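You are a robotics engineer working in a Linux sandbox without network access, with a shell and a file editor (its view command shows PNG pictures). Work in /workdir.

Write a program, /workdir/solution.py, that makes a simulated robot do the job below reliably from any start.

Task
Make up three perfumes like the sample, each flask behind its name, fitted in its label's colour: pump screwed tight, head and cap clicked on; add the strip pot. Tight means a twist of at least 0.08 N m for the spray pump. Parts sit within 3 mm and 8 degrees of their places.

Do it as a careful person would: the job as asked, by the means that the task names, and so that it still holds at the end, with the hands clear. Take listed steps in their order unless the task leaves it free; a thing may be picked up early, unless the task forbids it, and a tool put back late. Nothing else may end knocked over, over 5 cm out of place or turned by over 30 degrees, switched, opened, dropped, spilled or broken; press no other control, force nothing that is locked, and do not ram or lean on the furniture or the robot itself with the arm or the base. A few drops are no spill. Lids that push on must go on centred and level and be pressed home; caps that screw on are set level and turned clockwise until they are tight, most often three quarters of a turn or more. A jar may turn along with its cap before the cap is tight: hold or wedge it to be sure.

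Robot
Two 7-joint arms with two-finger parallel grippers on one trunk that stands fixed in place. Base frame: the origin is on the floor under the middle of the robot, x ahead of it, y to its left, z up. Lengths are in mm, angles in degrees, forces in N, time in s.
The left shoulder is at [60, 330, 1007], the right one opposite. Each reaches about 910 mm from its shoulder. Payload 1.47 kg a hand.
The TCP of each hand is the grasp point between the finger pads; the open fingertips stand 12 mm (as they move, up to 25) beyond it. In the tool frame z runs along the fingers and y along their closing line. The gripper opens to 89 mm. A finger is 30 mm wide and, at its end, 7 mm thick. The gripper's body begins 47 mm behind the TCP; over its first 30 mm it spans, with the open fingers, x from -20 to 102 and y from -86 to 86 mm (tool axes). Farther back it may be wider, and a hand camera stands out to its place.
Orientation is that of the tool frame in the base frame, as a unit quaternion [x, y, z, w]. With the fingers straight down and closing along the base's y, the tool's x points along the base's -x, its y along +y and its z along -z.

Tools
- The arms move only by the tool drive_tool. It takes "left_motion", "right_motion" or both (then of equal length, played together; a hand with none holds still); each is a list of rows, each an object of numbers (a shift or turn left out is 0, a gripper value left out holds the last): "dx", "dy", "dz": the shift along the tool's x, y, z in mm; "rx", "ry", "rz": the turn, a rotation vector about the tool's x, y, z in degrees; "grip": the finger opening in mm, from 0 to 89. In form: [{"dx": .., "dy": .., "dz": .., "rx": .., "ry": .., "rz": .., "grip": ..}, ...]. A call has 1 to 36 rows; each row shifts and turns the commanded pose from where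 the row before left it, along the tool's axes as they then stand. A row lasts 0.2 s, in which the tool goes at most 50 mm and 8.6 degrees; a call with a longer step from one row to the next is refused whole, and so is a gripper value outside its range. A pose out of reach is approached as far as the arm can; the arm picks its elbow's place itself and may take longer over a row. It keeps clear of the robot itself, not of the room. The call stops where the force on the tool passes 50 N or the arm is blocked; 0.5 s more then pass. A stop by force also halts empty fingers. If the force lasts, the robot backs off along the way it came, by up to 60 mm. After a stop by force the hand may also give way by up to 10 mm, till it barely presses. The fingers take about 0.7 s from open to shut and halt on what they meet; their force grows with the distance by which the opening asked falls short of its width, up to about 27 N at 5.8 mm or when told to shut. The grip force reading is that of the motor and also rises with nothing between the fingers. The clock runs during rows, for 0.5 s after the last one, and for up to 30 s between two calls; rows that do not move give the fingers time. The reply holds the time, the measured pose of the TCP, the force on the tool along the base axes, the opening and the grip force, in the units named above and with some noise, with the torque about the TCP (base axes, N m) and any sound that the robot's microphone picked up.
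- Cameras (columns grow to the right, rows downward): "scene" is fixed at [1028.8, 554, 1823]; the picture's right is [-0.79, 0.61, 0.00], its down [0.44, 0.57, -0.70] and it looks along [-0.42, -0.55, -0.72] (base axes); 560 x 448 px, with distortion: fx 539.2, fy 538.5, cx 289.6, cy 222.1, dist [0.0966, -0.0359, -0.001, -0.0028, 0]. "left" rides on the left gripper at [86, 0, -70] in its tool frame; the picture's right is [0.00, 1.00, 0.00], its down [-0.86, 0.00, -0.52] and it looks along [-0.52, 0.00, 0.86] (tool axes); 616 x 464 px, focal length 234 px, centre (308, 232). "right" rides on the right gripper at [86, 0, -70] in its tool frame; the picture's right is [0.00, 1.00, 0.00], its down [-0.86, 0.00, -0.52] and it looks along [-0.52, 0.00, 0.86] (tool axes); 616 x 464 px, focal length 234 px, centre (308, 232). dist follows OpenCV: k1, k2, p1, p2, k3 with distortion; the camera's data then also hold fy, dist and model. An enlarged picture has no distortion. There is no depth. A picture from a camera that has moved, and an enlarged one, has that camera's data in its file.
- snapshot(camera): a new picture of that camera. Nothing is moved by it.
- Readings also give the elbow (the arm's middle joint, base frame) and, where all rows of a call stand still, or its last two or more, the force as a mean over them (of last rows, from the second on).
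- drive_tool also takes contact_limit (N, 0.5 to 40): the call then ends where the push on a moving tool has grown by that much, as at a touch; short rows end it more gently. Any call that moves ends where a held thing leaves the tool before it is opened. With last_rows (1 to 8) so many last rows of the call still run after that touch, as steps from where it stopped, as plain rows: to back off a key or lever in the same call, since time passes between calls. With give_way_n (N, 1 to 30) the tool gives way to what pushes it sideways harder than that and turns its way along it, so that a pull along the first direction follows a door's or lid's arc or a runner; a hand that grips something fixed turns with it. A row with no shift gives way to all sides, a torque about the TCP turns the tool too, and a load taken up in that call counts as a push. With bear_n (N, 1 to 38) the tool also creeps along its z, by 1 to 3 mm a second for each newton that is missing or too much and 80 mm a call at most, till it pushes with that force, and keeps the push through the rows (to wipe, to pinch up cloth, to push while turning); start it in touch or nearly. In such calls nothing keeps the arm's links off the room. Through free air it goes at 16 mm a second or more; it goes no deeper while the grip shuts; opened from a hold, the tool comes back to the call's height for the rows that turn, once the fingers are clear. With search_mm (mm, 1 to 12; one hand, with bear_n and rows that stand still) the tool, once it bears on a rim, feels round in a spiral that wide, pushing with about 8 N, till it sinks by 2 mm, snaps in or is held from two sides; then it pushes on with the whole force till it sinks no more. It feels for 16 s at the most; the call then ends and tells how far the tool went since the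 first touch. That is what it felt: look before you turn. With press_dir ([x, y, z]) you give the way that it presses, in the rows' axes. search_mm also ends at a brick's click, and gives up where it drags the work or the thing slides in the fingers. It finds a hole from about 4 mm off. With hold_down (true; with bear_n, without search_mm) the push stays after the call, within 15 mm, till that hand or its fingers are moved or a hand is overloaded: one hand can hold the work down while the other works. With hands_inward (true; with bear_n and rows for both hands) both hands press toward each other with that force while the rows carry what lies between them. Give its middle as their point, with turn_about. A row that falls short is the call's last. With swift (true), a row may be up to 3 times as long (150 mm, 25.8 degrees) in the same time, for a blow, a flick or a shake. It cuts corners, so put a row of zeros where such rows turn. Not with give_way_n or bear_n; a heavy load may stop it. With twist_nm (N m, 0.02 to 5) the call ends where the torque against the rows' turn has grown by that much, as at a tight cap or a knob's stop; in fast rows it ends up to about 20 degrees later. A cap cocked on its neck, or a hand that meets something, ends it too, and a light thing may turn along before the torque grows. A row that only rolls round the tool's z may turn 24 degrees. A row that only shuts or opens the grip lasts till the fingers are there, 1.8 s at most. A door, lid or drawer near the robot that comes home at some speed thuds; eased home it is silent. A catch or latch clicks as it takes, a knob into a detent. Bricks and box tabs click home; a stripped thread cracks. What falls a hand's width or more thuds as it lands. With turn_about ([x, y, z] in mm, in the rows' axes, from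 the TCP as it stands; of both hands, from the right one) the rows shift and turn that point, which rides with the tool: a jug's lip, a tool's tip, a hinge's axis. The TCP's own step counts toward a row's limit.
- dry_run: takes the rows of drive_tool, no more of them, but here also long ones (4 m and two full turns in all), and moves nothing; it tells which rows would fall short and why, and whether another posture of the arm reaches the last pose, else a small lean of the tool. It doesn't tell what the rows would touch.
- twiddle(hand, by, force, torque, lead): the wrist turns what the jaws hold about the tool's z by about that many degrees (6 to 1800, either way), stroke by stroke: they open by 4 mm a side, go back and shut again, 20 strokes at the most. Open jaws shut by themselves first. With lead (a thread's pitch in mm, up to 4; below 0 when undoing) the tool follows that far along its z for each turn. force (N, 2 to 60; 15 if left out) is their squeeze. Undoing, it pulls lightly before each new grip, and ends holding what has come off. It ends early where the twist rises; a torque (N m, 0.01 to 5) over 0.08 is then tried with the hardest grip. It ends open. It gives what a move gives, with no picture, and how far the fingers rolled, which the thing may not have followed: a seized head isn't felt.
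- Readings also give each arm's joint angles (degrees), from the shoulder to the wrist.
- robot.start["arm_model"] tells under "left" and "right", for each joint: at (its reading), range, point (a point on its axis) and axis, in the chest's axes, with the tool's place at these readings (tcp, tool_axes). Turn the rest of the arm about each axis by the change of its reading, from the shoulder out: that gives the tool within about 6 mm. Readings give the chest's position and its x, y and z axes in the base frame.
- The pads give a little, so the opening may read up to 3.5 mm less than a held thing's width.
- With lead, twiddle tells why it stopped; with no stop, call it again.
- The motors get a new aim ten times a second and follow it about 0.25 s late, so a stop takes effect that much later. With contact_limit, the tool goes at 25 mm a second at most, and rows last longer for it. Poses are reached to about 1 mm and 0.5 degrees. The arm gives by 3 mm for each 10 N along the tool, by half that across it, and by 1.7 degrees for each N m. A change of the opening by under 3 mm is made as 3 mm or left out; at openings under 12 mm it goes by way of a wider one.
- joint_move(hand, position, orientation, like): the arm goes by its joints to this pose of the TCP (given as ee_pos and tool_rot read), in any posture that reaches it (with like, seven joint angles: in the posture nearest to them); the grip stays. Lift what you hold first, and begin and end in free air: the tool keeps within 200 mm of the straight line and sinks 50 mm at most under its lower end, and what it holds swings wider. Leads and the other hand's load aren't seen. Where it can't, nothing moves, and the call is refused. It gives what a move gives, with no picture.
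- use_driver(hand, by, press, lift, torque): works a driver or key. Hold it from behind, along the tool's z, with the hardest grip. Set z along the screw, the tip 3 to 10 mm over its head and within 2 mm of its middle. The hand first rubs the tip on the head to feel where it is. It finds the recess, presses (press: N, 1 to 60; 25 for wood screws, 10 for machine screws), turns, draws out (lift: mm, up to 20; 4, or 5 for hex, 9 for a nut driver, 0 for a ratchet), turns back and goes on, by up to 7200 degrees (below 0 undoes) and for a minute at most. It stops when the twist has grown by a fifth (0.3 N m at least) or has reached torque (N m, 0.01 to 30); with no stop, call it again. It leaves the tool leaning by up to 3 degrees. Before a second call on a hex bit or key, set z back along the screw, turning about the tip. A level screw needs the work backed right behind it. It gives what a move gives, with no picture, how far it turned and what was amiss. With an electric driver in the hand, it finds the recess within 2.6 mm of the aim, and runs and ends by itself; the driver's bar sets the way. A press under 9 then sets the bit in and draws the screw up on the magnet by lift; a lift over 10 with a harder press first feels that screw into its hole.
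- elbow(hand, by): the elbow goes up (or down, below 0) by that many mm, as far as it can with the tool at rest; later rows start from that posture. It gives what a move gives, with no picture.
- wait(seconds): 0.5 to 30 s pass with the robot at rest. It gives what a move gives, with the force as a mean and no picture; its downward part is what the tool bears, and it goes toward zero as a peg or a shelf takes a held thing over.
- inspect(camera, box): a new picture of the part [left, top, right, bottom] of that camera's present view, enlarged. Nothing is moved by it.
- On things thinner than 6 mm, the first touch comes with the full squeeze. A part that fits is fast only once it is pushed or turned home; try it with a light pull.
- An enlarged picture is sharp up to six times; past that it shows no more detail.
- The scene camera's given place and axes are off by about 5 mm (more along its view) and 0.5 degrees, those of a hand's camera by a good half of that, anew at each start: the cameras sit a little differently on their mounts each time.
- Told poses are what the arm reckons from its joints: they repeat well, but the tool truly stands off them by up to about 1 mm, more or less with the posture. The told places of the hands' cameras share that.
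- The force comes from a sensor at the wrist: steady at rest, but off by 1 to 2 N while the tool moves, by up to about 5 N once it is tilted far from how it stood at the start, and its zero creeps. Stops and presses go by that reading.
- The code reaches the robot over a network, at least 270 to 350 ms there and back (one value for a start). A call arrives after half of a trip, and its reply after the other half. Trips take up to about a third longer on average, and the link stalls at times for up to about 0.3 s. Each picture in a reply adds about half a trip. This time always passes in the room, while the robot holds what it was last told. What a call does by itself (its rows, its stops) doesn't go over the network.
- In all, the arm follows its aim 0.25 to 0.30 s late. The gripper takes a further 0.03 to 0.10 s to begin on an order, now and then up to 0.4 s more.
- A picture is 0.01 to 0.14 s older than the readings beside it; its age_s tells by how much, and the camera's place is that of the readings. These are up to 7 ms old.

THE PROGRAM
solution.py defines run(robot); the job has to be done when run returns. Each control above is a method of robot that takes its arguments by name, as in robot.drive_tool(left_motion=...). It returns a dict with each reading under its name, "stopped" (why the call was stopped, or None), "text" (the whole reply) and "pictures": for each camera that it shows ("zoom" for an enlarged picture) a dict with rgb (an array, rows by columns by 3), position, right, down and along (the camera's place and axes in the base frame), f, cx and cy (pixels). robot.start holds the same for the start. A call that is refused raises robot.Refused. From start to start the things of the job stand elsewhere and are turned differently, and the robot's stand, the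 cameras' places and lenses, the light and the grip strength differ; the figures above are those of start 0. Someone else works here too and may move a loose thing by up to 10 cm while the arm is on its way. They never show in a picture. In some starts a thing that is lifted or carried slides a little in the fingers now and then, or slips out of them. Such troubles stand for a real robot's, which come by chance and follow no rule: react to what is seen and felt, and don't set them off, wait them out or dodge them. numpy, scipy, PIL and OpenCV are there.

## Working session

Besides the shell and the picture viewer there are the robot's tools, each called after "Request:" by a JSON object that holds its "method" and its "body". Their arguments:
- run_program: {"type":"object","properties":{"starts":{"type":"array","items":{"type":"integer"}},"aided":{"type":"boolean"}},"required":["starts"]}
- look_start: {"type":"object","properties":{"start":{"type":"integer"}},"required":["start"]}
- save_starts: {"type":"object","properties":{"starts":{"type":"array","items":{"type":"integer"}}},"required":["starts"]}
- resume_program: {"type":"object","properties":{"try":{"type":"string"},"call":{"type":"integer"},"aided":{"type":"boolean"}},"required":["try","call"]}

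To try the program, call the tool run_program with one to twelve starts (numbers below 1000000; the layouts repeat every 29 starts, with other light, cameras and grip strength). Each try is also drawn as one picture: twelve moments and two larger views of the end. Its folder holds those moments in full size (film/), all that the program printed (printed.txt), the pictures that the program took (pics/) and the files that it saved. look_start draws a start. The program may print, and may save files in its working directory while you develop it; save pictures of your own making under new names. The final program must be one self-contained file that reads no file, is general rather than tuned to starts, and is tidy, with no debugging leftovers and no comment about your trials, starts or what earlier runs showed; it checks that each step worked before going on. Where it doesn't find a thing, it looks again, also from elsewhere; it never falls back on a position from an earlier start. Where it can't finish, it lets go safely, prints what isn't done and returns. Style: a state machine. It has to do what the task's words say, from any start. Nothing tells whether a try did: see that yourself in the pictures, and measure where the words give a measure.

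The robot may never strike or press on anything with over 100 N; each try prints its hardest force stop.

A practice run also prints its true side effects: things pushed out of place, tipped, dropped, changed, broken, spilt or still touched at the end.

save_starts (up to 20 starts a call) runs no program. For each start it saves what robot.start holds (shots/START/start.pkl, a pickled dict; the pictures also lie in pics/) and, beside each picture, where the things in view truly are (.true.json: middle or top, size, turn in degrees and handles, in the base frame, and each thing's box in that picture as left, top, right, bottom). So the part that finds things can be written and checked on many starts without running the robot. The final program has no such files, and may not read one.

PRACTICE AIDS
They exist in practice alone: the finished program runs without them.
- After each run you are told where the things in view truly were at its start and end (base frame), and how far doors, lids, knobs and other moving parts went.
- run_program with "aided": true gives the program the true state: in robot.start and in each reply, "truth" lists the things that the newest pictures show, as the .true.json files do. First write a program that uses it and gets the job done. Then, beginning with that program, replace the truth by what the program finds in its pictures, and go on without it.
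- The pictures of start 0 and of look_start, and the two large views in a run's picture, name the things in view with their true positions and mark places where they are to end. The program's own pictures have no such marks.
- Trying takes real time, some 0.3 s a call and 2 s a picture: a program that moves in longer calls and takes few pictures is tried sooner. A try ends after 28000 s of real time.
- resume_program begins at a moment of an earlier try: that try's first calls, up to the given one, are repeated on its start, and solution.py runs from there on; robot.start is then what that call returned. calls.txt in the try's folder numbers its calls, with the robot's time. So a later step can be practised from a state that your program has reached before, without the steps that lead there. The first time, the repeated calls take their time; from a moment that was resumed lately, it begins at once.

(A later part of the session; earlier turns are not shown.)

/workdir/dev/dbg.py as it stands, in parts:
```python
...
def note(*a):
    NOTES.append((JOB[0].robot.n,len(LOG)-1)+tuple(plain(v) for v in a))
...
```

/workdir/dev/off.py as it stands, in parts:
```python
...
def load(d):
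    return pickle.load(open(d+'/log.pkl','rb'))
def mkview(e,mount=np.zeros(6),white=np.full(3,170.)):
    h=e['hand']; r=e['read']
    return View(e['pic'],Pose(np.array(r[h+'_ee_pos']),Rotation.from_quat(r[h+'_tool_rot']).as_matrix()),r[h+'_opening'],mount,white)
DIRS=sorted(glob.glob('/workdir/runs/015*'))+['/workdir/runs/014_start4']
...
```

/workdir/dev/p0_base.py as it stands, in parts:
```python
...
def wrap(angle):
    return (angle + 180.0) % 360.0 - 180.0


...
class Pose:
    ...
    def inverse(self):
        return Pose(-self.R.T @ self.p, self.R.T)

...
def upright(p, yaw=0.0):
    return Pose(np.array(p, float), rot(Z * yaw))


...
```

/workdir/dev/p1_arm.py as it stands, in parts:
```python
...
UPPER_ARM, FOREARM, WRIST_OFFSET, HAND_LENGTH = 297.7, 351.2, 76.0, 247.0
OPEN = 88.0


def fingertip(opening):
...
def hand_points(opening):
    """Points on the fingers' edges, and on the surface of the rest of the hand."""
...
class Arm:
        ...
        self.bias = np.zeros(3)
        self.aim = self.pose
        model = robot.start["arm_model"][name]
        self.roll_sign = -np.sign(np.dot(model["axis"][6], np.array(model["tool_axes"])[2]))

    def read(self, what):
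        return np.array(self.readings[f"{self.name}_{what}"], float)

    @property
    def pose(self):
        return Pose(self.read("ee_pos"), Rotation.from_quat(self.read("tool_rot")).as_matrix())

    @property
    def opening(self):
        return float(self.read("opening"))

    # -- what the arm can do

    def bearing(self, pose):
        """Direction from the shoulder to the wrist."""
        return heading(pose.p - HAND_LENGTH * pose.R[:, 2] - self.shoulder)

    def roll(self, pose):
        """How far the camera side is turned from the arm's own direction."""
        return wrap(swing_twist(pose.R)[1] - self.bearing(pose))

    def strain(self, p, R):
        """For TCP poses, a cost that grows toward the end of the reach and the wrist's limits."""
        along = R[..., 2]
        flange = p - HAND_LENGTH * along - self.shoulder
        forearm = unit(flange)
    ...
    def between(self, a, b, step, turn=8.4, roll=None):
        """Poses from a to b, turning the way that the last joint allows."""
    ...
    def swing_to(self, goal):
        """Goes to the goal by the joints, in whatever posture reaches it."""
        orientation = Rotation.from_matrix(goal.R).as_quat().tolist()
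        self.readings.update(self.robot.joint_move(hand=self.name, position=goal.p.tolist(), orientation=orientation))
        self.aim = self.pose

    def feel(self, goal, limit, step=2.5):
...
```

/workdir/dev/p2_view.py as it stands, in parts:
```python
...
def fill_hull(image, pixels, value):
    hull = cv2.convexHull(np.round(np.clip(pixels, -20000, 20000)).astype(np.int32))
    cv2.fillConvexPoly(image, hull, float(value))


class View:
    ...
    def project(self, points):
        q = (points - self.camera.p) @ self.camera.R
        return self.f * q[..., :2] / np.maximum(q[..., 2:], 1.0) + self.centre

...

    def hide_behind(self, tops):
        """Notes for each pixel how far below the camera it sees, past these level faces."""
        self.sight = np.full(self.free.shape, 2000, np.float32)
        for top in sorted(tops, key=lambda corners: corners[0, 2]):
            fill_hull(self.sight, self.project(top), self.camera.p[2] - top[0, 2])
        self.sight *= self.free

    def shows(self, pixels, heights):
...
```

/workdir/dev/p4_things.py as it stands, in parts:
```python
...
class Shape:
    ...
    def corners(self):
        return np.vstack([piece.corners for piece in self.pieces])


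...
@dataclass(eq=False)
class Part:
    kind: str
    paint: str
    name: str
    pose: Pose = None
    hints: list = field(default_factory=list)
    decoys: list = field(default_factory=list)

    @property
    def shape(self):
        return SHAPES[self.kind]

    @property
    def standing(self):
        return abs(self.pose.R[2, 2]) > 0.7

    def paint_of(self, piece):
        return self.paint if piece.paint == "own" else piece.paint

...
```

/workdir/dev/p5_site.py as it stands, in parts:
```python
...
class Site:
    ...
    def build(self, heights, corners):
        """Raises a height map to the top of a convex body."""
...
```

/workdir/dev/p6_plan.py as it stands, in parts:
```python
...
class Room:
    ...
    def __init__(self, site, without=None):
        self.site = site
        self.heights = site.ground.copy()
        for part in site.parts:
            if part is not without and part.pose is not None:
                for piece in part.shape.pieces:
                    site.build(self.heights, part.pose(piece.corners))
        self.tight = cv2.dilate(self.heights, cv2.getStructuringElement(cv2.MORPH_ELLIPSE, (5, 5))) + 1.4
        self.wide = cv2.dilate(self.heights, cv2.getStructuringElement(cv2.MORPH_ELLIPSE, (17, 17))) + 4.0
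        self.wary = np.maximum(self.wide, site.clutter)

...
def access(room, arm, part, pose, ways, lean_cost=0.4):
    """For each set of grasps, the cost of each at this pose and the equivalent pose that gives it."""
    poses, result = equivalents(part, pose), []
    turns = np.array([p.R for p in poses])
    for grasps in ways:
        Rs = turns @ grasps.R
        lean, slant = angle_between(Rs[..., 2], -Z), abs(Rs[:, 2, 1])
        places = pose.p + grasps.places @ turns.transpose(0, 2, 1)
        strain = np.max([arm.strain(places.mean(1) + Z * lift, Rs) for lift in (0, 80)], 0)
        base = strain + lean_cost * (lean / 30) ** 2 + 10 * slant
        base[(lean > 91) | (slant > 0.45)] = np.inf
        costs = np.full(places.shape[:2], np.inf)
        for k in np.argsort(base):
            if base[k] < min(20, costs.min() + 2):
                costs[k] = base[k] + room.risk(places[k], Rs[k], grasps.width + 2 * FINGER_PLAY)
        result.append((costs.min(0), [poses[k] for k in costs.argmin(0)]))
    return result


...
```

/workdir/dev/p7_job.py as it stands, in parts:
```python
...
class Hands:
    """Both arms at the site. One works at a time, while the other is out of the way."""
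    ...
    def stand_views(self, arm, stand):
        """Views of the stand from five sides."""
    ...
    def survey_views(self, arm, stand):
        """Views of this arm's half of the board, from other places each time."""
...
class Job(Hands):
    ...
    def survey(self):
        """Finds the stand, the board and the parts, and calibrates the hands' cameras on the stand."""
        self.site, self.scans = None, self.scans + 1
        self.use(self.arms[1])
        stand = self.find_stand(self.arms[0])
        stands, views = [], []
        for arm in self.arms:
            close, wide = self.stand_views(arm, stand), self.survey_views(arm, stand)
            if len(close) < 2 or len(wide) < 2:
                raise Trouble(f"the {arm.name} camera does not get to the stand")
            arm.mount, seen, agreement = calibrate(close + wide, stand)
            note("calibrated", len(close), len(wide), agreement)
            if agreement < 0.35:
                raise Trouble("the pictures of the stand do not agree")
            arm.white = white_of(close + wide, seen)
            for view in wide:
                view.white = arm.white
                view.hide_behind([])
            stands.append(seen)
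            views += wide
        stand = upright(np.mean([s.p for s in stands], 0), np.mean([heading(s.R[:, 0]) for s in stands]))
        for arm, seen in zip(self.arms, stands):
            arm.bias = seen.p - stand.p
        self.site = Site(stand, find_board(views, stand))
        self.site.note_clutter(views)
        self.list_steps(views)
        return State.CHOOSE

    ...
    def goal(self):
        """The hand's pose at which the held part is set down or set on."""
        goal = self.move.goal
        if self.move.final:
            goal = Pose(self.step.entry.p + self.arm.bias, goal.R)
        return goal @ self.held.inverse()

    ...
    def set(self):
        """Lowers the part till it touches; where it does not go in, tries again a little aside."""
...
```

View /workdir/v/m.png

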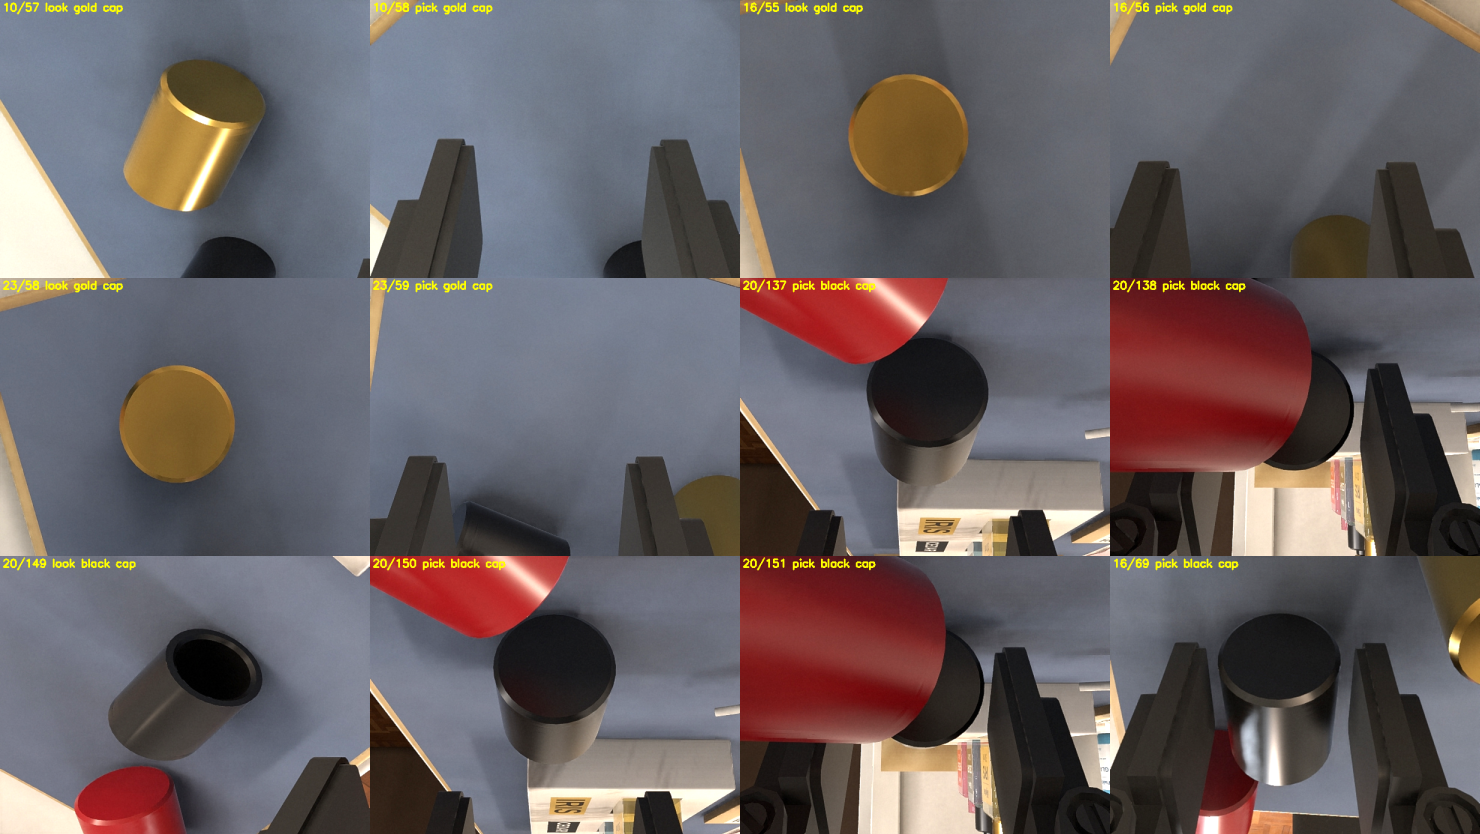

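```bash
cd /workdir/dev; python - <<'E'
import pickle,glob,numpy as np
np.set_printoptions(precision=2,suppress=True,linewidth=170)
s=pickle.load(open('/workdir/shots/0/start.pkl','rb'))
for h in('left','right'):
    m=s['arm_model'][h]
    for k,v in m.items(): print(h,k,np.array(v).tolist())
for d in sorted(glob.glob('/workdir/runs/01[678]_*')):
    L=pickle.load(open(d+'/log.pkl','rb'))
    if 'calls' not in L: continue
    o=d[-11:]
    for h in('left','right'):
        J=np.array([c['read'][h+'_joint angles'] for c in L['calls']])
        o+=' %s J1 %4d..%4d J2 %4d..%3d J3 %4d..%4d J5 %4d..%3d'%(h[0],J[:,0].min(),J[:,0].max(),J[:,1].min(),J[:,1].max(),J[:,2].min(),J[:,2].max(),J[:,4].min(),J[:,4].max())
    dr=[c['extra'] for c in L['calls'] if c['name']=='dry_run']
    print(o,len(dr),sum('every row' not in e for e in dr))
E
```

```text
left at [61.21, -25.81, -22.76, 118.41, -9.72, 85.73, -138.72]
left range [[-175.0, 175.0], [-116.0, 118.0], [-175.0, 175.0], [-3.0, 181.0], [-175.0, 175.0], [-95.0, 178.0], [-175.0, 175.0]]
left point [[60.0, 330.0, 0.0], [60.0, 330.0, 0.0], [-1.4, 441.8, 263.8], [37.4, 413.4, 284.9], [307.0, 194.2, 335.3], [307.0, 194.2, 335.3], [364.1, 144.1, 238.2]]
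left axis [[0.0, 0.0, -1.0], [0.8764, 0.4816, 0.0], [0.2097, -0.3816, -0.9003], [0.6405, 0.7493, -0.1684], [-0.7496, 0.6576, 0.0751], [0.6595, 0.7517, 0.0], [0.0006, -0.0004, 1.0]]
left slides [False, False, False, False, False, False, False]
left tcp [364.0, 144.2, 88.4]
left tool_axes [[-1.0, -0.0003, 0.0006], [-0.0003, 1.0, 0.0004], [-0.0006, 0.0004, -1.0]]
right at [-54.92, -14.76, 7.56, 109.35, 1.94, 85.34, 132.23]
right range [[-175.0, 175.0], [-116.0, 118.0], [-175.0, 175.0], [-3.0, 181.0], [-175.0, 175.0], [-95.0, 178.0], [-175.0, 175.0]]
right point [[60.0, -330.0, 0.0], [60.0, -330.0, 0.0], [17.1, -268.9, 283.3], [51.7, -306.1, 296.6], [287.3, -561.8, 345.6], [287.3, -561.8, 345.6], [338.3, -618.0, 248.6]]
right axis [[0.0, 0.0, 1.0], [0.8183, 0.5747, 0.0], [-0.1464, 0.2085, 0.967], [0.7382, 0.6738, -0.0335], [0.6698, -0.7379, -0.0822], [0.7405, 0.6721, 0.0003], [-0.0004, 0.0009, -1.0]]
right slides [False, False, False, False, False, False, False]
right tcp [338.3, -617.9, 98.8]
right tool_axes [[-1.0, -0.0001, 0.0004], [-0.0001, 1.0, 0.0009], [-0.0004, 0.0009, -1.0]]
/016_start1 l J1   -1..  87 J2  -45.. 55 J3  -68..  24 J5  -41.. 46 r J1  -51.. 175 J2  -80.. 54 J3 -137..  43 J5  -93.. 13 171 16
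/016_start2 l J1 -146..  35 J2  -59.. 75 J3  -19.. 147 J5  -90.. 53 r J1 -134..  40 J2  -34.. 68 J3  -19.. 137 J5  -81.. 18 122 3
/016_start3 l J1  -22..  89 J2  -46.. 50 J3  -50..  29 J5  -79.. 22 r J1   -7.. 175 J2  -97.. 53 J3 -121..  15 J5 -115.. 33 149 26
/016_start6 l J1 -147..  60 J2  -56.. 56 J3  -38.. 156 J5  -53.. 46 r J1  -21.. 108 J2  -53.. 73 J3  -84..  33 J5  -93.. 64 199 4
017_start11 l J1  -29..  59 J2  -44.. 59 J3  -45..  51 J5  -36.. 29 r J1  -22..  55 J2  -40.. 54 J3  -36..  20 J5  -66.. 46 99 2
017_start12 l J1  -12..  72 J2  -72.. 65 J3  -45..  25 J5  -61.. 59 r J1 -129..  45 J2  -37.. 65 J3  -27.. 136 J5  -99.. 25 89 0
017_start19 l J1  -11..  58 J2  -48.. 57 J3  -39..  28 J5  -72.. 54 r J1  -24..  38 J2  -35.. 55 J3  -21..  42 J5  -27.. 18 90 0
017_start20 l J1   -4..  66 J2  -52.. 55 J3  -57..  12 J5  -82.. 80 r J1  -20..  47 J2  -43.. 60 J3  -34..  46 J5  -98.. 58 146 0
017_start22 l J1  -38..  73 J2  -37.. 57 J3  -51..  39 J5  -39.. 63 r J1  -36..  42 J2  -35.. 54 J3  -21..  38 J5  -26.. 47 91 2
/017_start4 l J1    0.. 175 J2  -99.. 60 J3 -115..  32 J5  -78.. 20 r J1  -17.. 150 J2  -58.. 51 J3 -138..  38 J5  -58.. 57 109 1
/017_start5 l J1    2..  61 J2  -49.. 48 J3  -57..  20 J5  -45.. 44 r J1  -22..  41 J2  -38.. 46 J3  -28..  50 J5  -32.. 21 87 0
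/017_start7 l J1  -22..  70 J2  -40.. 55 J3  -42..  35 J5  -41.. 49 r J1  -44..  42 J2  -36.. 48 J3  -27..  34 J5  -53.. 48 85 0
/017_start8 l J1    0.. 129 J2  -47.. 72 J3 -157..  25 J5  -37.. 32 r J1  -51..  49 J2  -43.. 50 J3  -39..  43 J5  -28.. 56 91 0
/017_start9 l J1  -65..  65 J2  -47.. 61 J3  -39..  59 J5  -50.. 53 r J1    6.. 142 J2  -51.. 55 J3 -158..   1 J5  -53.. 43 104 0
018_start10 l J1   16.. 175 J2  -78.. 49 J3 -136..   7 J5  -70.. 84 r J1  -78..  48 J2  -46.. 68 J3  -40..  71 J5  -39.. 25 133 3
018_start13 l J1   18.. 160 J2  -72.. 66 J3 -158..   9 J5  -61.. 40 r J1  -14.. 169 J2  -71.. 60 J3 -109..   6 J5  -57.. 56 108 8
018_start16 l J1    5.. 137 J2  -50.. 96 J3 -158..  29 J5  -47.. 46 r J1  -21..  83 J2  -47.. 51 J3  -67..  18 J5  -44.. 26 113 0
018_start20 l J1  -17.. 176 J2  -85.. 66 J3 -136..  26 J5  -94.. 70 r J1 -139..  45 J2  -54.. 62 J3  -24.. 155 J5  -84.. 38 219 25
018_start23 l J1   -2.. 161 J2  -61.. 55 J3 -122..  28 J5  -44.. 59 r J1  -10.. 172 J2  -68.. 59 J3 -127..  14 J5  -76.. 60 116 0
018_start27 l J1   19.. 147 J2  -73.. 64 J3 -111..   4 J5  -59.. 54 r J1  -19..  57 J2  -42.. 55 J3  -43..  33 J5  -31.. 50 110 6
/018_start4 l J1   15.. 175 J2  -99.. 81 J3 -157..   8 J5 -171.. 36 r J1  -16..  49 J2  -40.. 51 J3  -31..  37 J5  -35.. 40 112 7
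/018_start9 l J1   -8..  67 J2  -44.. 56 J3  -55..  36 J5  -38.. 78 r J1    7.. 166 J2  -50.. 58 J3 -157..   1 J5  -52.. 51 95 0
```

```bash
cd /workdir/dev; python - <<'E'
import pickle,glob,re,collections
C=collections.Counter()
for d in sorted(glob.glob('/workdir/runs/01[78]_*')):
    L=pickle.load(open(d+'/log.pkl','rb'))
    for c in L['calls']:
        if c['name']=='dry_run' and 'every row' not in c['extra']:
            e=re.sub(r'row \d+(, \d+)*','row',c['extra']); e=re.sub(r'short by [\d.]+ mm and [\d.]+ degrees','',e)
            C[(d[-11:] if 0 else '',c['state'].split()[0],e[:170])]+=1
for k,v in C.most_common(30): print(v,k)
E
```

```text
33 ('', 'plan', 'left hand would fall short: row (row: joint 1 at its end (1 is at the shoulder); ; another posture of the arm reaches the last pose)')
10 ('', 'plan', 'left hand would fall short: row (row: joint 1, 5 at its end (1 is at the shoulder); ; another posture of the arm reaches the last pose)')
4 ('', 'carry', 'left hand would fall short: row (row: joint 1 at its end (1 is at the shoulder); ; another posture of the arm reaches the last pose)')
2 ('', 'survey', 'left hand would fall short: row (row: the arm is stretched; ; no clear posture reaches the last pose from here; it does with the tool turned by [-6.0, -13.0, 5.0] degrees')
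2 ('', 'survey', 'left hand would fall short: row (row: the arm is stretched; ; no clear posture reaches the last pose from here; it does with the tool turned by [-8.0, -12.0, -5.0] degree')
1 ('', 'plan', 'left hand would fall short: row (row: joint 1, 7 at its end (1 is at the shoulder); ; another posture of the arm reaches the last pose)')
1 ('', 'look', 'left hand would fall short: row (row: joint 1 at its end (1 is at the shoulder); ; another posture of the arm reaches the last pose)')
1 ('', 'push', 'left hand would fall short: row (row: joint 1 at its end (1 is at the shoulder); ; another posture of the arm reaches the last pose)')
```

```bash
cd /workdir/dev; cat > stat.py <<'E'
import pickle,glob,sys,numpy as np,collections
from off import *
# stat.py runglob : margins over v3+ runs
S=collections.defaultdict(list)
for d in sorted(glob.glob('/workdir/runs/%s_*'%sys.argv[1])):
    try: L=pickle.load(open(d+'/log.pkl','rb'))
    except Exception: continue
    tag=d.split('/')[-1].replace('_start','/'); last={}
    for n in L['notes']:
        k=n[2]; a=n[3:]
        if k=='calibrated': S['calib'].append((a[2],tag))
        if k=='colours':
            m=a[0].reshape(3,3); sc=sorted(m[range(3),p].sum() for p in itertools.permutations(range(3))); S['colour margin'].append((sc[-1]-sc[-2],tag))
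        if k in('look','there','check'): 
            if k!='there' or a[3]>0.5: S[k+' '+a[0].split()[-1]].append((a[1],tag+':%d'%n[1]))
        if k=='check': S['check off'].append((np.linalg.norm(a[2]),tag+':%d'%n[1]))
        if k=='ends': S['ends gap'].append((abs(a[1]-a[2]),tag+':%d'%n[1]))
        if k=='grip': S['grip '+a[0].split()[-1]].append((a[1]-a[2],tag))
        if k=='set': S['set z '+a[0].split()[-1]].append((a[2][2],tag)); S['set attempt'].append((a[1],tag+' '+a[0]))
        if k=='nudged': S['nudged'].append((a[1],tag))
        if k=='pressed': S['pressed %s %s'%(a[0].split()[-1],a[1])].append((a[2],tag))
        if k=='pushed': S['pushed %s %s'%(a[0].split()[-1],a[1])].append((a[2][2],tag))
        if k=='press' and a[1]: S['click load'].append((a[0],tag))
        if k=='stroke': last[a[0]]=a[2]
    for k,v in last.items(): S['turned'].append((v,tag))
    low=[ (Pose(np.array(c['read'][h+'_ee_pos']),Rotation.from_quat(c['read'][h+'_tool_rot']).as_matrix())(np.vstack(hand_points(round(c['read'][h+'_opening']))))[:,2].min()) for c in L['calls'] if c['state'].startswith('survey') for h in('left','right')]
    S['survey low'].append((min(low),tag))
for k in sorted(S):
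    v=sorted(S[k]); f=lambda q:' '.join('%.2f(%s)'%x for x in q)
    print('%-20s n=%3d med %.2f | %s | %s'%(k,len(v),v[len(v)//2][0],f(v[:3]),f(v[-2:])))
E
mv stat.py sta.py; python sta.py 018
```

```text
calib                n= 16 med 0.68 | 0.60(018/4) 0.65(018/27) 0.66(018/20) | 0.71(018/9) 0.71(018/23)
check cap            n= 45 med 0.87 | 0.00(018/16:80) 0.54(018/13:58) 0.57(018/9:60) | 0.99(018/4:78) 0.99(018/10:93)
check flask          n= 24 med 0.87 | 0.79(018/16:22) 0.79(018/13:22) 0.82(018/9:26) | 0.94(018/20:26) 0.97(018/10:26)
check head           n= 24 med 0.69 | 0.00(018/20:85) 0.12(018/20:86) 0.61(018/20:98) | 0.77(018/9:46) 0.80(018/4:49)
check off            n=133 med 0.87 | 0.17(018/9:38) 0.21(018/27:34) 0.27(018/13:38) | 1.66(018/20:85) 1.92(018/10:22)
check pot            n= 17 med 0.73 | 0.00(018/13:78) 0.32(018/4:79) 0.36(018/23:89) | 0.84(018/4:75) 0.86(018/23:85)
check pump           n= 23 med 0.80 | 0.50(018/9:34) 0.53(018/23:37) 0.55(018/4:34) | 0.85(018/27:42) 0.85(018/9:42)
click load           n= 45 med 10.60 | -1.00(018/9) 4.80(018/4) 5.10(018/4) | 25.30(018/27) 25.70(018/4)
colour margin        n= 16 med 1.65 | 1.53(018/13) 1.53(018/4) 1.58(018/20) | 2.00(018/27) 2.00(018/20)
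ends gap             n= 60 med 0.28 | 0.00(018/20:124) 0.00(018/20:118) 0.00(018/20:127) | 0.66(018/9:57) 0.73(018/10:84)
grip cap             n= 25 med 0.00 | -0.70(018/20) -0.50(018/10) -0.50(018/9) | 0.10(018/9) 0.10(018/9)
grip flask           n= 24 med 0.00 | -0.20(018/20) -0.20(018/20) 0.00(018/10) | 0.10(018/27) 0.10(018/27)
grip head            n= 23 med -0.20 | -0.70(018/9) -0.60(018/13) -0.50(018/10) | -0.10(018/9) -0.10(018/9)
grip pot             n=  9 med -0.40 | -0.80(018/10) -0.80(018/20) -0.60(018/23) | -0.10(018/16) -0.10(018/27)
grip pump            n= 28 med 0.20 | -3.40(018/23) -3.30(018/20) -3.30(018/4) | 0.40(018/27) 0.40(018/27)
look cap             n= 29 med 0.99 | 0.72(018/20:136) 0.72(018/23:70) 0.73(018/13:61) | 1.00(018/10:71) 1.00(018/23:74)
look flask           n= 24 med 0.99 | 0.95(018/9:19) 0.95(018/16:23) 0.96(018/20:19) | 1.00(018/13:27) 1.00(018/23:27)
look head            n= 32 med 1.00 | 0.39(018/20:101) 0.47(018/20:112) 0.49(018/20:127) | 1.00(018/13:51) 1.00(018/27:51)
look pot             n=  9 med 0.88 | 0.83(018/27:69) 0.84(018/23:82) 0.85(018/10:94) | 0.92(018/20:153) 0.99(018/27:72)
look pump            n= 38 med 0.98 | 0.70(018/23:34) 0.92(018/4:39) 0.92(018/16:31) | 1.00(018/20:79) 1.00(018/20:78)
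nudged               n= 11 med 0.13 | -1.81(018/23) -0.29(018/23) -0.12(018/27) | 3.65(018/10) 3.68(018/10)
pressed cap False    n= 21 med -10.65 | -11.50(018/20) -11.12(018/27) -11.12(018/23) | -9.10(018/9) 0.92(018/13)
pressed cap True     n=  2 med -8.21 | -11.74(018/10) -8.21(018/9) | -11.74(018/10) -8.21(018/9)
pressed head False   n=  1 med -4.49 | -4.49(018/20) | -4.49(018/20)
pressed head True    n= 22 med -4.84 | -5.69(018/23) -5.65(018/20) -5.34(018/16) | -3.18(018/16) -2.77(018/10)
pushed cap True      n= 20 med -0.17 | -0.95(018/9) -0.65(018/27) -0.65(018/27) | 0.26(018/16) 0.73(018/13)
pushed head True     n=  1 med 1.16 | 1.16(018/20) | 1.16(018/20)
set attempt          n=111 med 0.00 | 0.00(018/10 black cap) 0.00(018/10 black head) 0.00(018/10 black pump) | 1.00(018/13 yellow glass flask) 1.00(018/20 pink glass flask)
set z cap            n= 25 med -0.81 | -7.74(018/10) -7.02(018/27) -6.67(018/27) | 0.36(018/20) 0.92(018/13)
set z flask          n= 26 med 0.19 | -0.23(018/9) -0.23(018/20) -0.17(018/4) | 12.23(018/13) 12.24(018/20)
set z head           n= 23 med -0.39 | -2.34(018/9) -2.14(018/16) -1.98(018/27) | 0.31(018/20) 0.46(018/27)
set z pot            n=  9 med 0.45 | -0.06(018/23) 0.04(018/4) 0.17(018/27) | 0.63(018/10) 0.64(018/13)
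set z pump           n= 28 med 0.30 | -1.54(018/9) -0.72(018/23) -0.41(018/4) | 4.44(018/13) 4.47(018/16)
survey low           n=  8 med 835.74 | 835.28(018/20) 835.46(018/27) 835.51(018/23) | 835.94(018/9) 836.14(018/13)
there cap            n= 55 med 0.91 | 0.00(018/10:58) 0.00(018/23:59) 0.00(018/16:56) | 1.00(018/13:57) 1.00(018/13:56)
there flask          n= 48 med 0.93 | 0.50(018/9:21) 0.70(018/4:21) 0.78(018/23:21) | 0.98(018/20:24) 0.98(018/10:24)
there head           n= 45 med 0.96 | 0.86(018/27:53) 0.86(018/10:45) 0.88(018/13:53) | 1.00(018/16:52) 1.00(018/20:83)
there pot            n= 18 med 0.86 | 0.50(018/10:96) 0.60(018/13:73) 0.63(018/27:74) | 0.90(018/20:155) 0.90(018/10:95)
there pump           n= 54 med 0.88 | 0.65(018/13:37) 0.65(018/23:40) 0.68(018/10:37) | 0.99(018/4:43) 1.00(018/20:43)
turned               n= 23 med 1087.52 | 1082.53(018/16) 1083.49(018/10) 1083.89(018/9) | 1093.51(018/4) 1098.00(018/4)
```

```bash
cd /workdir; grep -h "not where\|held thin\|left the fingers" runs/01[678]_*/printed.txt | sed 's/\[[0-9]*\] //' | cut -c1-120 | sort | uniq -c; ls shots | head -50 | tr '\n' ' '; python - <<'E'
import json
t=json.load(open('/workdir/shots/20/pics/000_scene.true.json'))
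for x in (t if isinstance(t,list) else t.get('things',t)): print(x)
E
```

```text
      1 carry: the left hand was stopped: stopped in row 5 (left hand): the held thing left the tool; the commanded pose is now 
      1 carry: the left hand was stopped: stopped in row 9 (left hand): the held thing left the tool; the commanded pose is now 
      1 look: the gold head is not where it was seen
      1 pick: the black cap is not where it was seen
      3 pick: the gold cap is not where it was seen
      1 the gold pump is not where it was seen
0 1 10 11 12 13 14 15 16 17 18 19 2 20 21 22 23 24 25 26 27 28 29 3 30 31 4 5 6 7 8 9 {'name': 'iris flask', 'centre': [616.0, 240.0, 799.0], 'size': [38.0, 26.0, 63.0], 'yaw': -75.0, 'tilt': 0, 'foot_top_z': [768.0, 831.0], 'box': [413, 200, 435, 230]}
{'name': 'cedar flask', 'centre': [686.0, 240.0, 799.0], 'size': [38.0, 26.0, 63.0], 'yaw': -110.0, 'tilt': 0, 'foot_top_z': [768.0, 831.0], 'box': [437, 216, 464, 245]}
{'name': 'rose flask', 'centre': [546.0, 240.0, 799.0], 'size': [38.0, 26.0, 63.0], 'yaw': -82.0, 'tilt': 0, 'foot_top_z': [768.0, 831.0], 'box': [389, 184, 410, 213]}
{'name': 'strip pot', 'centre': [685.0, -364.0, 801.0], 'size': [30.0, 30.0, 83.0], 'yaw': 176.0, 'tilt': 0, 'foot_top_z': [760.0, 843.0], 'box': [188, 381, 213, 426]}
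{'name': 'spray pump', 'centre': [683.0, -140.0, 805.0], 'size': [22.0, 22.0, 67.0], 'yaw': -90.0, 'tilt': 0, 'foot_top_z': [772.0, 839.0], 'box': [308, 306, 322, 321]}
{'name': 'spray head', 'centre': [553.0, -203.0, 774.0], 'size': [14.0, 14.0, 12.0], 'yaw': -28.0, 'tilt': 0, 'foot_top_z': [768.0, 780.0], 'box': [237, 298, 245, 308]}
{'name': 'flask cap', 'centre': [686.0, 318.0, 786.0], 'size': [29.0, 29.0, 36.0], 'yaw': -90.0, 'tilt': 0, 'foot_top_z': [768.0, 804.0], 'box': [463, 209, 481, 230]}
{'name': 'spray pump', 'centre': [547.0, -140.0, 805.0], 'size': [22.0, 22.0, 67.0], 'yaw': -90.0, 'tilt': 0, 'foot_top_z': [772.0, 839.0], 'box': [260, 260, 272, 275]}
{'name': 'spray head', 'centre': [587.0, -205.0, 774.0], 'size': [14.0, 14.0, 12.0], 'yaw': -90.0, 'tilt': 0, 'foot_top_z': [768.0, 780.0], 'box': [247, 311, 255, 320]}
{'name': 'flask cap', 'centre': [605.0, 323.0, 782.0], 'size': [29.0, 29.0, 36.0], 'yaw': -157.0, 'tilt': 90, 'foot_top_z': [768.0, 797.0], 'box': [433, 194, 452, 209]}
{'name': 'spray pump', 'centre': [604.0, -169.0, 779.0], 'size': [22.0, 22.0, 67.0], 'yaw': 135.0, 'tilt': 90, 'foot_top_z': [768.0, 790.0], 'box': [261, 298, 286, 322]}
{'name': 'spray head', 'centre': [637.0, -205.0, 774.0], 'size': [14.0, 14.0, 12.0], 'yaw': -90.0, 'tilt': 0, 'foot_top_z': [768.0, 780.0], 'box': [264, 328, 272, 339]}
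{'name': 'flask cap', 'centre': [541.0, 334.0, 782.0], 'size': [29.0, 29.0, 36.0], 'yaw': -75.0, 'tilt': 90, 'foot_top_z': [768.0, 797.0], 'box': [417, 177, 429, 196]}
{'name': 'perfume stand', 'centre': [593.0, 50.0, 779.0], 'size': [260.0, 86.0, 22.0], 'yaw': -90.0, 'tilt': 0, 'foot_top_z': [768.0, 790.0], 'box': [291, 212, 412, 300]}
{'name': 'craft board', 'centre': [615.0, 50.0, 787.0], 'size': [640.0, 235.0, 55.0], 'yaw': -90.0, 'tilt': 0, 'foot_top_z': [760.0, 815.0], 'box': [193, 178, 504, 402]}
{'name': 'sample spray', 'centre': [703.0, 82.0, 818.0], 'size': [38.0, 29.0, 89.0], 'yaw': -90.0, 'tilt': 0, 'foot_top_z': [774.0, 863.0], 'box': [394, 240, 422, 285]}
```

```bash
cd /workdir/dev; cat > clr.py <<'E'
from off import *
import json
class R0:
    def __init__(s,st): s.start=st
res=[]
for k in range(29):
    st=pickle.load(open('/workdir/shots/%d/start.pkl'%k,'rb'))
    T={}
    for cam in('scene','left','right'):
        t=json.load(open('/workdir/shots/%d/pics/000_%s.true.json'%(k,cam)))
        for x in (t if isinstance(t,list) else t.get('things',t)): T[x['name'],tuple(x['centre'])]=x
    T=list(T.values()); sd=[x for x in T if x['name']=='perfume stand'][0]
    stand=upright([*sd['centre'][:2],790],wrap(sd['yaw']+90) if abs(wrap(sd['yaw']+90))<90 else wrap(sd['yaw']-90))
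    H=Hands(R0(st)); out=[]
    def travel(arm,goal,opening=None):
        out.append((arm.name,[arm.aim]+arm.between(arm.aim,goal,10),opening)); arm.aim=goal; return True
    H.travel=travel
    for a in H.arms: a.picture=lambda *x:None
    for a in H.arms:
        H.stand_views(a,stand); H.survey_views(a,stand)
    worst=(1e9,)
    for i,(n,poses,o) in enumerate(out):
        pts=np.vstack([p(np.vstack(hand_points(round(o)))) for p in poses]); pts=pts[pts[:,2]<900]
        if not len(pts): continue
        for x in T:
            if x['name'] in('perfume stand','craft board'): continue
            r=max(x['size'][:2])/2 if x['tilt']<45 else max(x['size'])/2
            d=np.hypot(np.maximum(np.hypot(*(pts[:,:2]-x['centre'][:2]).T)-r,0),np.maximum(pts[:,2]-x['foot_top_z'][1],0)).min()
            worst=min(worst,(round(d),x['name'],n,i%9))
    print(k,worst,end='; ')
E
python clr.py
```

```text
Traceback (most recent call last):
  File "/workdir/dev/clr.py", line 12, in <module>
    T=list(T.values()); sd=[x for x in T if x['name']=='perfume stand'][0]
                           ~~~~~~~~~~~~~~~~~~~~~~~~~~~~~~~~~~~~~~~~~~~~^^^
IndexError: list index out of range
```

```bash
cd /workdir/dev; cat ../tr2.py 2>/dev/null | head -20; python - <<'E'
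import json
for k in range(29):
    N=set()
    for cam in('scene','left','right'):
        t=json.load(open('/workdir/shots/%d/pics/000_%s.true.json'%(k,cam)))
        for x in (t if isinstance(t,list) else t.get('things',t)): N.add((x['name'],tuple(x['centre'])))
    print(k,len(N),[n for n in('perfume stand','sample spray','strip pot') if n not in [a for a,b in N]],end='; ')
E
```

```text
import json,sys,glob,pickle
for s in map(int,sys.argv[1:]):
    seen={}
    for c in ['scene','left','right']:
        for t in json.load(open(f'shots/{s}/pics/000_{c}.true.json'))['things']:
            seen[(t['name'],tuple(t['centre']))]=t
    st=pickle.load(open(f'shots/{s}/start.pkl','rb'))
    print('== start',s, st['left_ee_pos'],st['right_ee_pos'])
    out={}
    for k in sorted(seen):
        t=seen[k]; out.setdefault(t['name'],[]).append('(%d,%d,%d y%d%s)'%(*t['centre'],t['yaw'],' TILT%d'%t['tilt'] if t['tilt'] else ''))
    print('  ','; '.join(k.replace(' flask','').replace('flask ','').replace('spray ','')+' '+''.join(v) for k,v in out.items()))
0 11 ['perfume stand', 'sample spray']; 1 13 ['perfume stand', 'sample spray']; 2 13 ['perfume stand', 'sample spray']; 3 16 []; 4 16 []; 5 16 []; 6 16 []; 7 14 ['sample spray']; 8 14 ['sample spray']; 9 16 []; 10 16 []; 11 14 ['sample spray']; 12 15 ['perfume stand', 'sample spray']; 13 16 []; 14 16 []; 15 16 []; 16 16 []; 17 16 []; 18 16 ['perfume stand', 'sample spray']; 19 16 []; 20 16 []; 21 16 ['sample spray']; 22 13 ['perfume stand', 'sample spray']; 23 16 []; 24 16 []; 25 13 ['perfume stand', 'sample spray']; 26 16 ['perfume stand', 'sample spray']; 27 16 []; 28 16 ['perfume stand', 'sample spray']; 
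```

```bash
cd /workdir/dev; mkdir -p v3 && cp p[0-9]*.py v3/; python - <<'E'
import re
def sub(f,a,b):
    s=open(f).read(); assert s.count(a)==1,(f,a,s.count(a)); open(f,'w').write(s.replace(a,b))
# --- arm
sub('p1_arm.py','''OPEN = 88.0
''','''OPEN = 88.0
EASY_JOINTS = [0, 20, 0, 100, 0, 80, 0]
''')
sub('p1_arm.py','''    # -- what the arm can do
''','''    # -- what the arm can do

    @property
    def wound(self):
        """Whether the first and the third joint have turned far against each other, toward their ends."""
        return abs(self.read("joint angles")[2]) > 70
''')
sub('p1_arm.py','''        """Goes to the goal by the joints, in whatever posture reaches it."""
        orientation = Rotation.from_matrix(goal.R).as_quat().tolist()
        self.readings.update(self.robot.joint_move(hand=self.name, position=goal.p.tolist(), orientation=orientation))
        self.aim = self.pose
''','''        """Goes to the goal by the joints, into an easy posture; tells if it can."""
        place = dict(position=goal.p.tolist(), orientation=Rotation.from_matrix(goal.R).as_quat().tolist())
        try:
            self.readings.update(self.robot.joint_move(hand=self.name, like=EASY_JOINTS, **place))
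        except self.robot.Refused as refusal:
            note("REFUSED", str(refusal))
            return False
        self.aim = self.pose
        note("swing", self.name, self.read("joint angles"), self.pose.p - goal.p)
        return True
''')
# --- view
sub('p2_view.py','''    def hide_behind(self, tops):
        """Notes for each pixel how far below the camera it sees, past these level faces."""''',
'''    def hide_behind(self, tops, bodies=()):
        """Notes for each pixel how far below the camera it sees, past level faces and convex bodies."""''')
sub('p2_view.py','''        self.sight *= self.free
''','''        for corners in bodies:
            fill_hull(self.sight, self.project(corners[self.camera.inverse()(corners)[:, 2] > 5]), 0)
        self.sight *= self.free
''')
sub('p2_view.py','''    hull = cv2.convexHull(np.round(np.clip(pixels, -20000, 20000)).astype(np.int32))
    cv2.fillConvexPoly(image, hull, float(value))
''','''    if len(pixels):
        hull = cv2.convexHull(np.round(np.clip(pixels, -20000, 20000)).astype(np.int32))
        cv2.fillConvexPoly(image, hull, float(value))
''')
# --- parts
sub('p4_things.py','''class Part:
    kind: str''','''class Part:
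    """A thing of the job. Hints tell where it may be, decoys where it is not, misses how a hand failed."""
    kind: str''')
sub('p4_things.py','''    decoys: list = field(default_factory=list)
''','''    decoys: list = field(default_factory=list)
    misses: list = field(default_factory=list)
''')
sub('p4_things.py','''    def paint_of(self, piece):''','''    @property
    def bodies(self):
        """The corners of each piece where it is now."""
        return [self.pose(piece.corners) for piece in self.shape.pieces]

    def paint_of(self, piece):''')
# --- plan
sub('p6_plan.py','''                for piece in part.shape.pieces:
                    site.build(self.heights, part.pose(piece.corners))
''','''                for corners in part.bodies:
                    site.build(self.heights, corners)
''')
sub('p6_plan.py','''        base[(lean > 91) | (slant > 0.45)] = np.inf
''','''        base += sum((Rs * miss).sum((1, 2)) > 2.7 for miss in part.misses)
        base[(lean > 91) | (slant > 0.45)] = np.inf
''')
E
grep -n "def run" -A8 p7_job.py | head -12
```

```text
202:    def run(self):
203-        state = State.SURVEY
204-        while state is not State.END:
205-            try:
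206-                state = getattr(self, state.name.lower())()
207-            except (Trouble, self.robot.Refused) as trouble:
208-                print(f"{state.name.lower()}: {trouble}")
209-                state = State.FINISH if state is State.RECOVER else State.RECOVER
210-
--
551:def run(robot):
552-    Job(robot).run()
```

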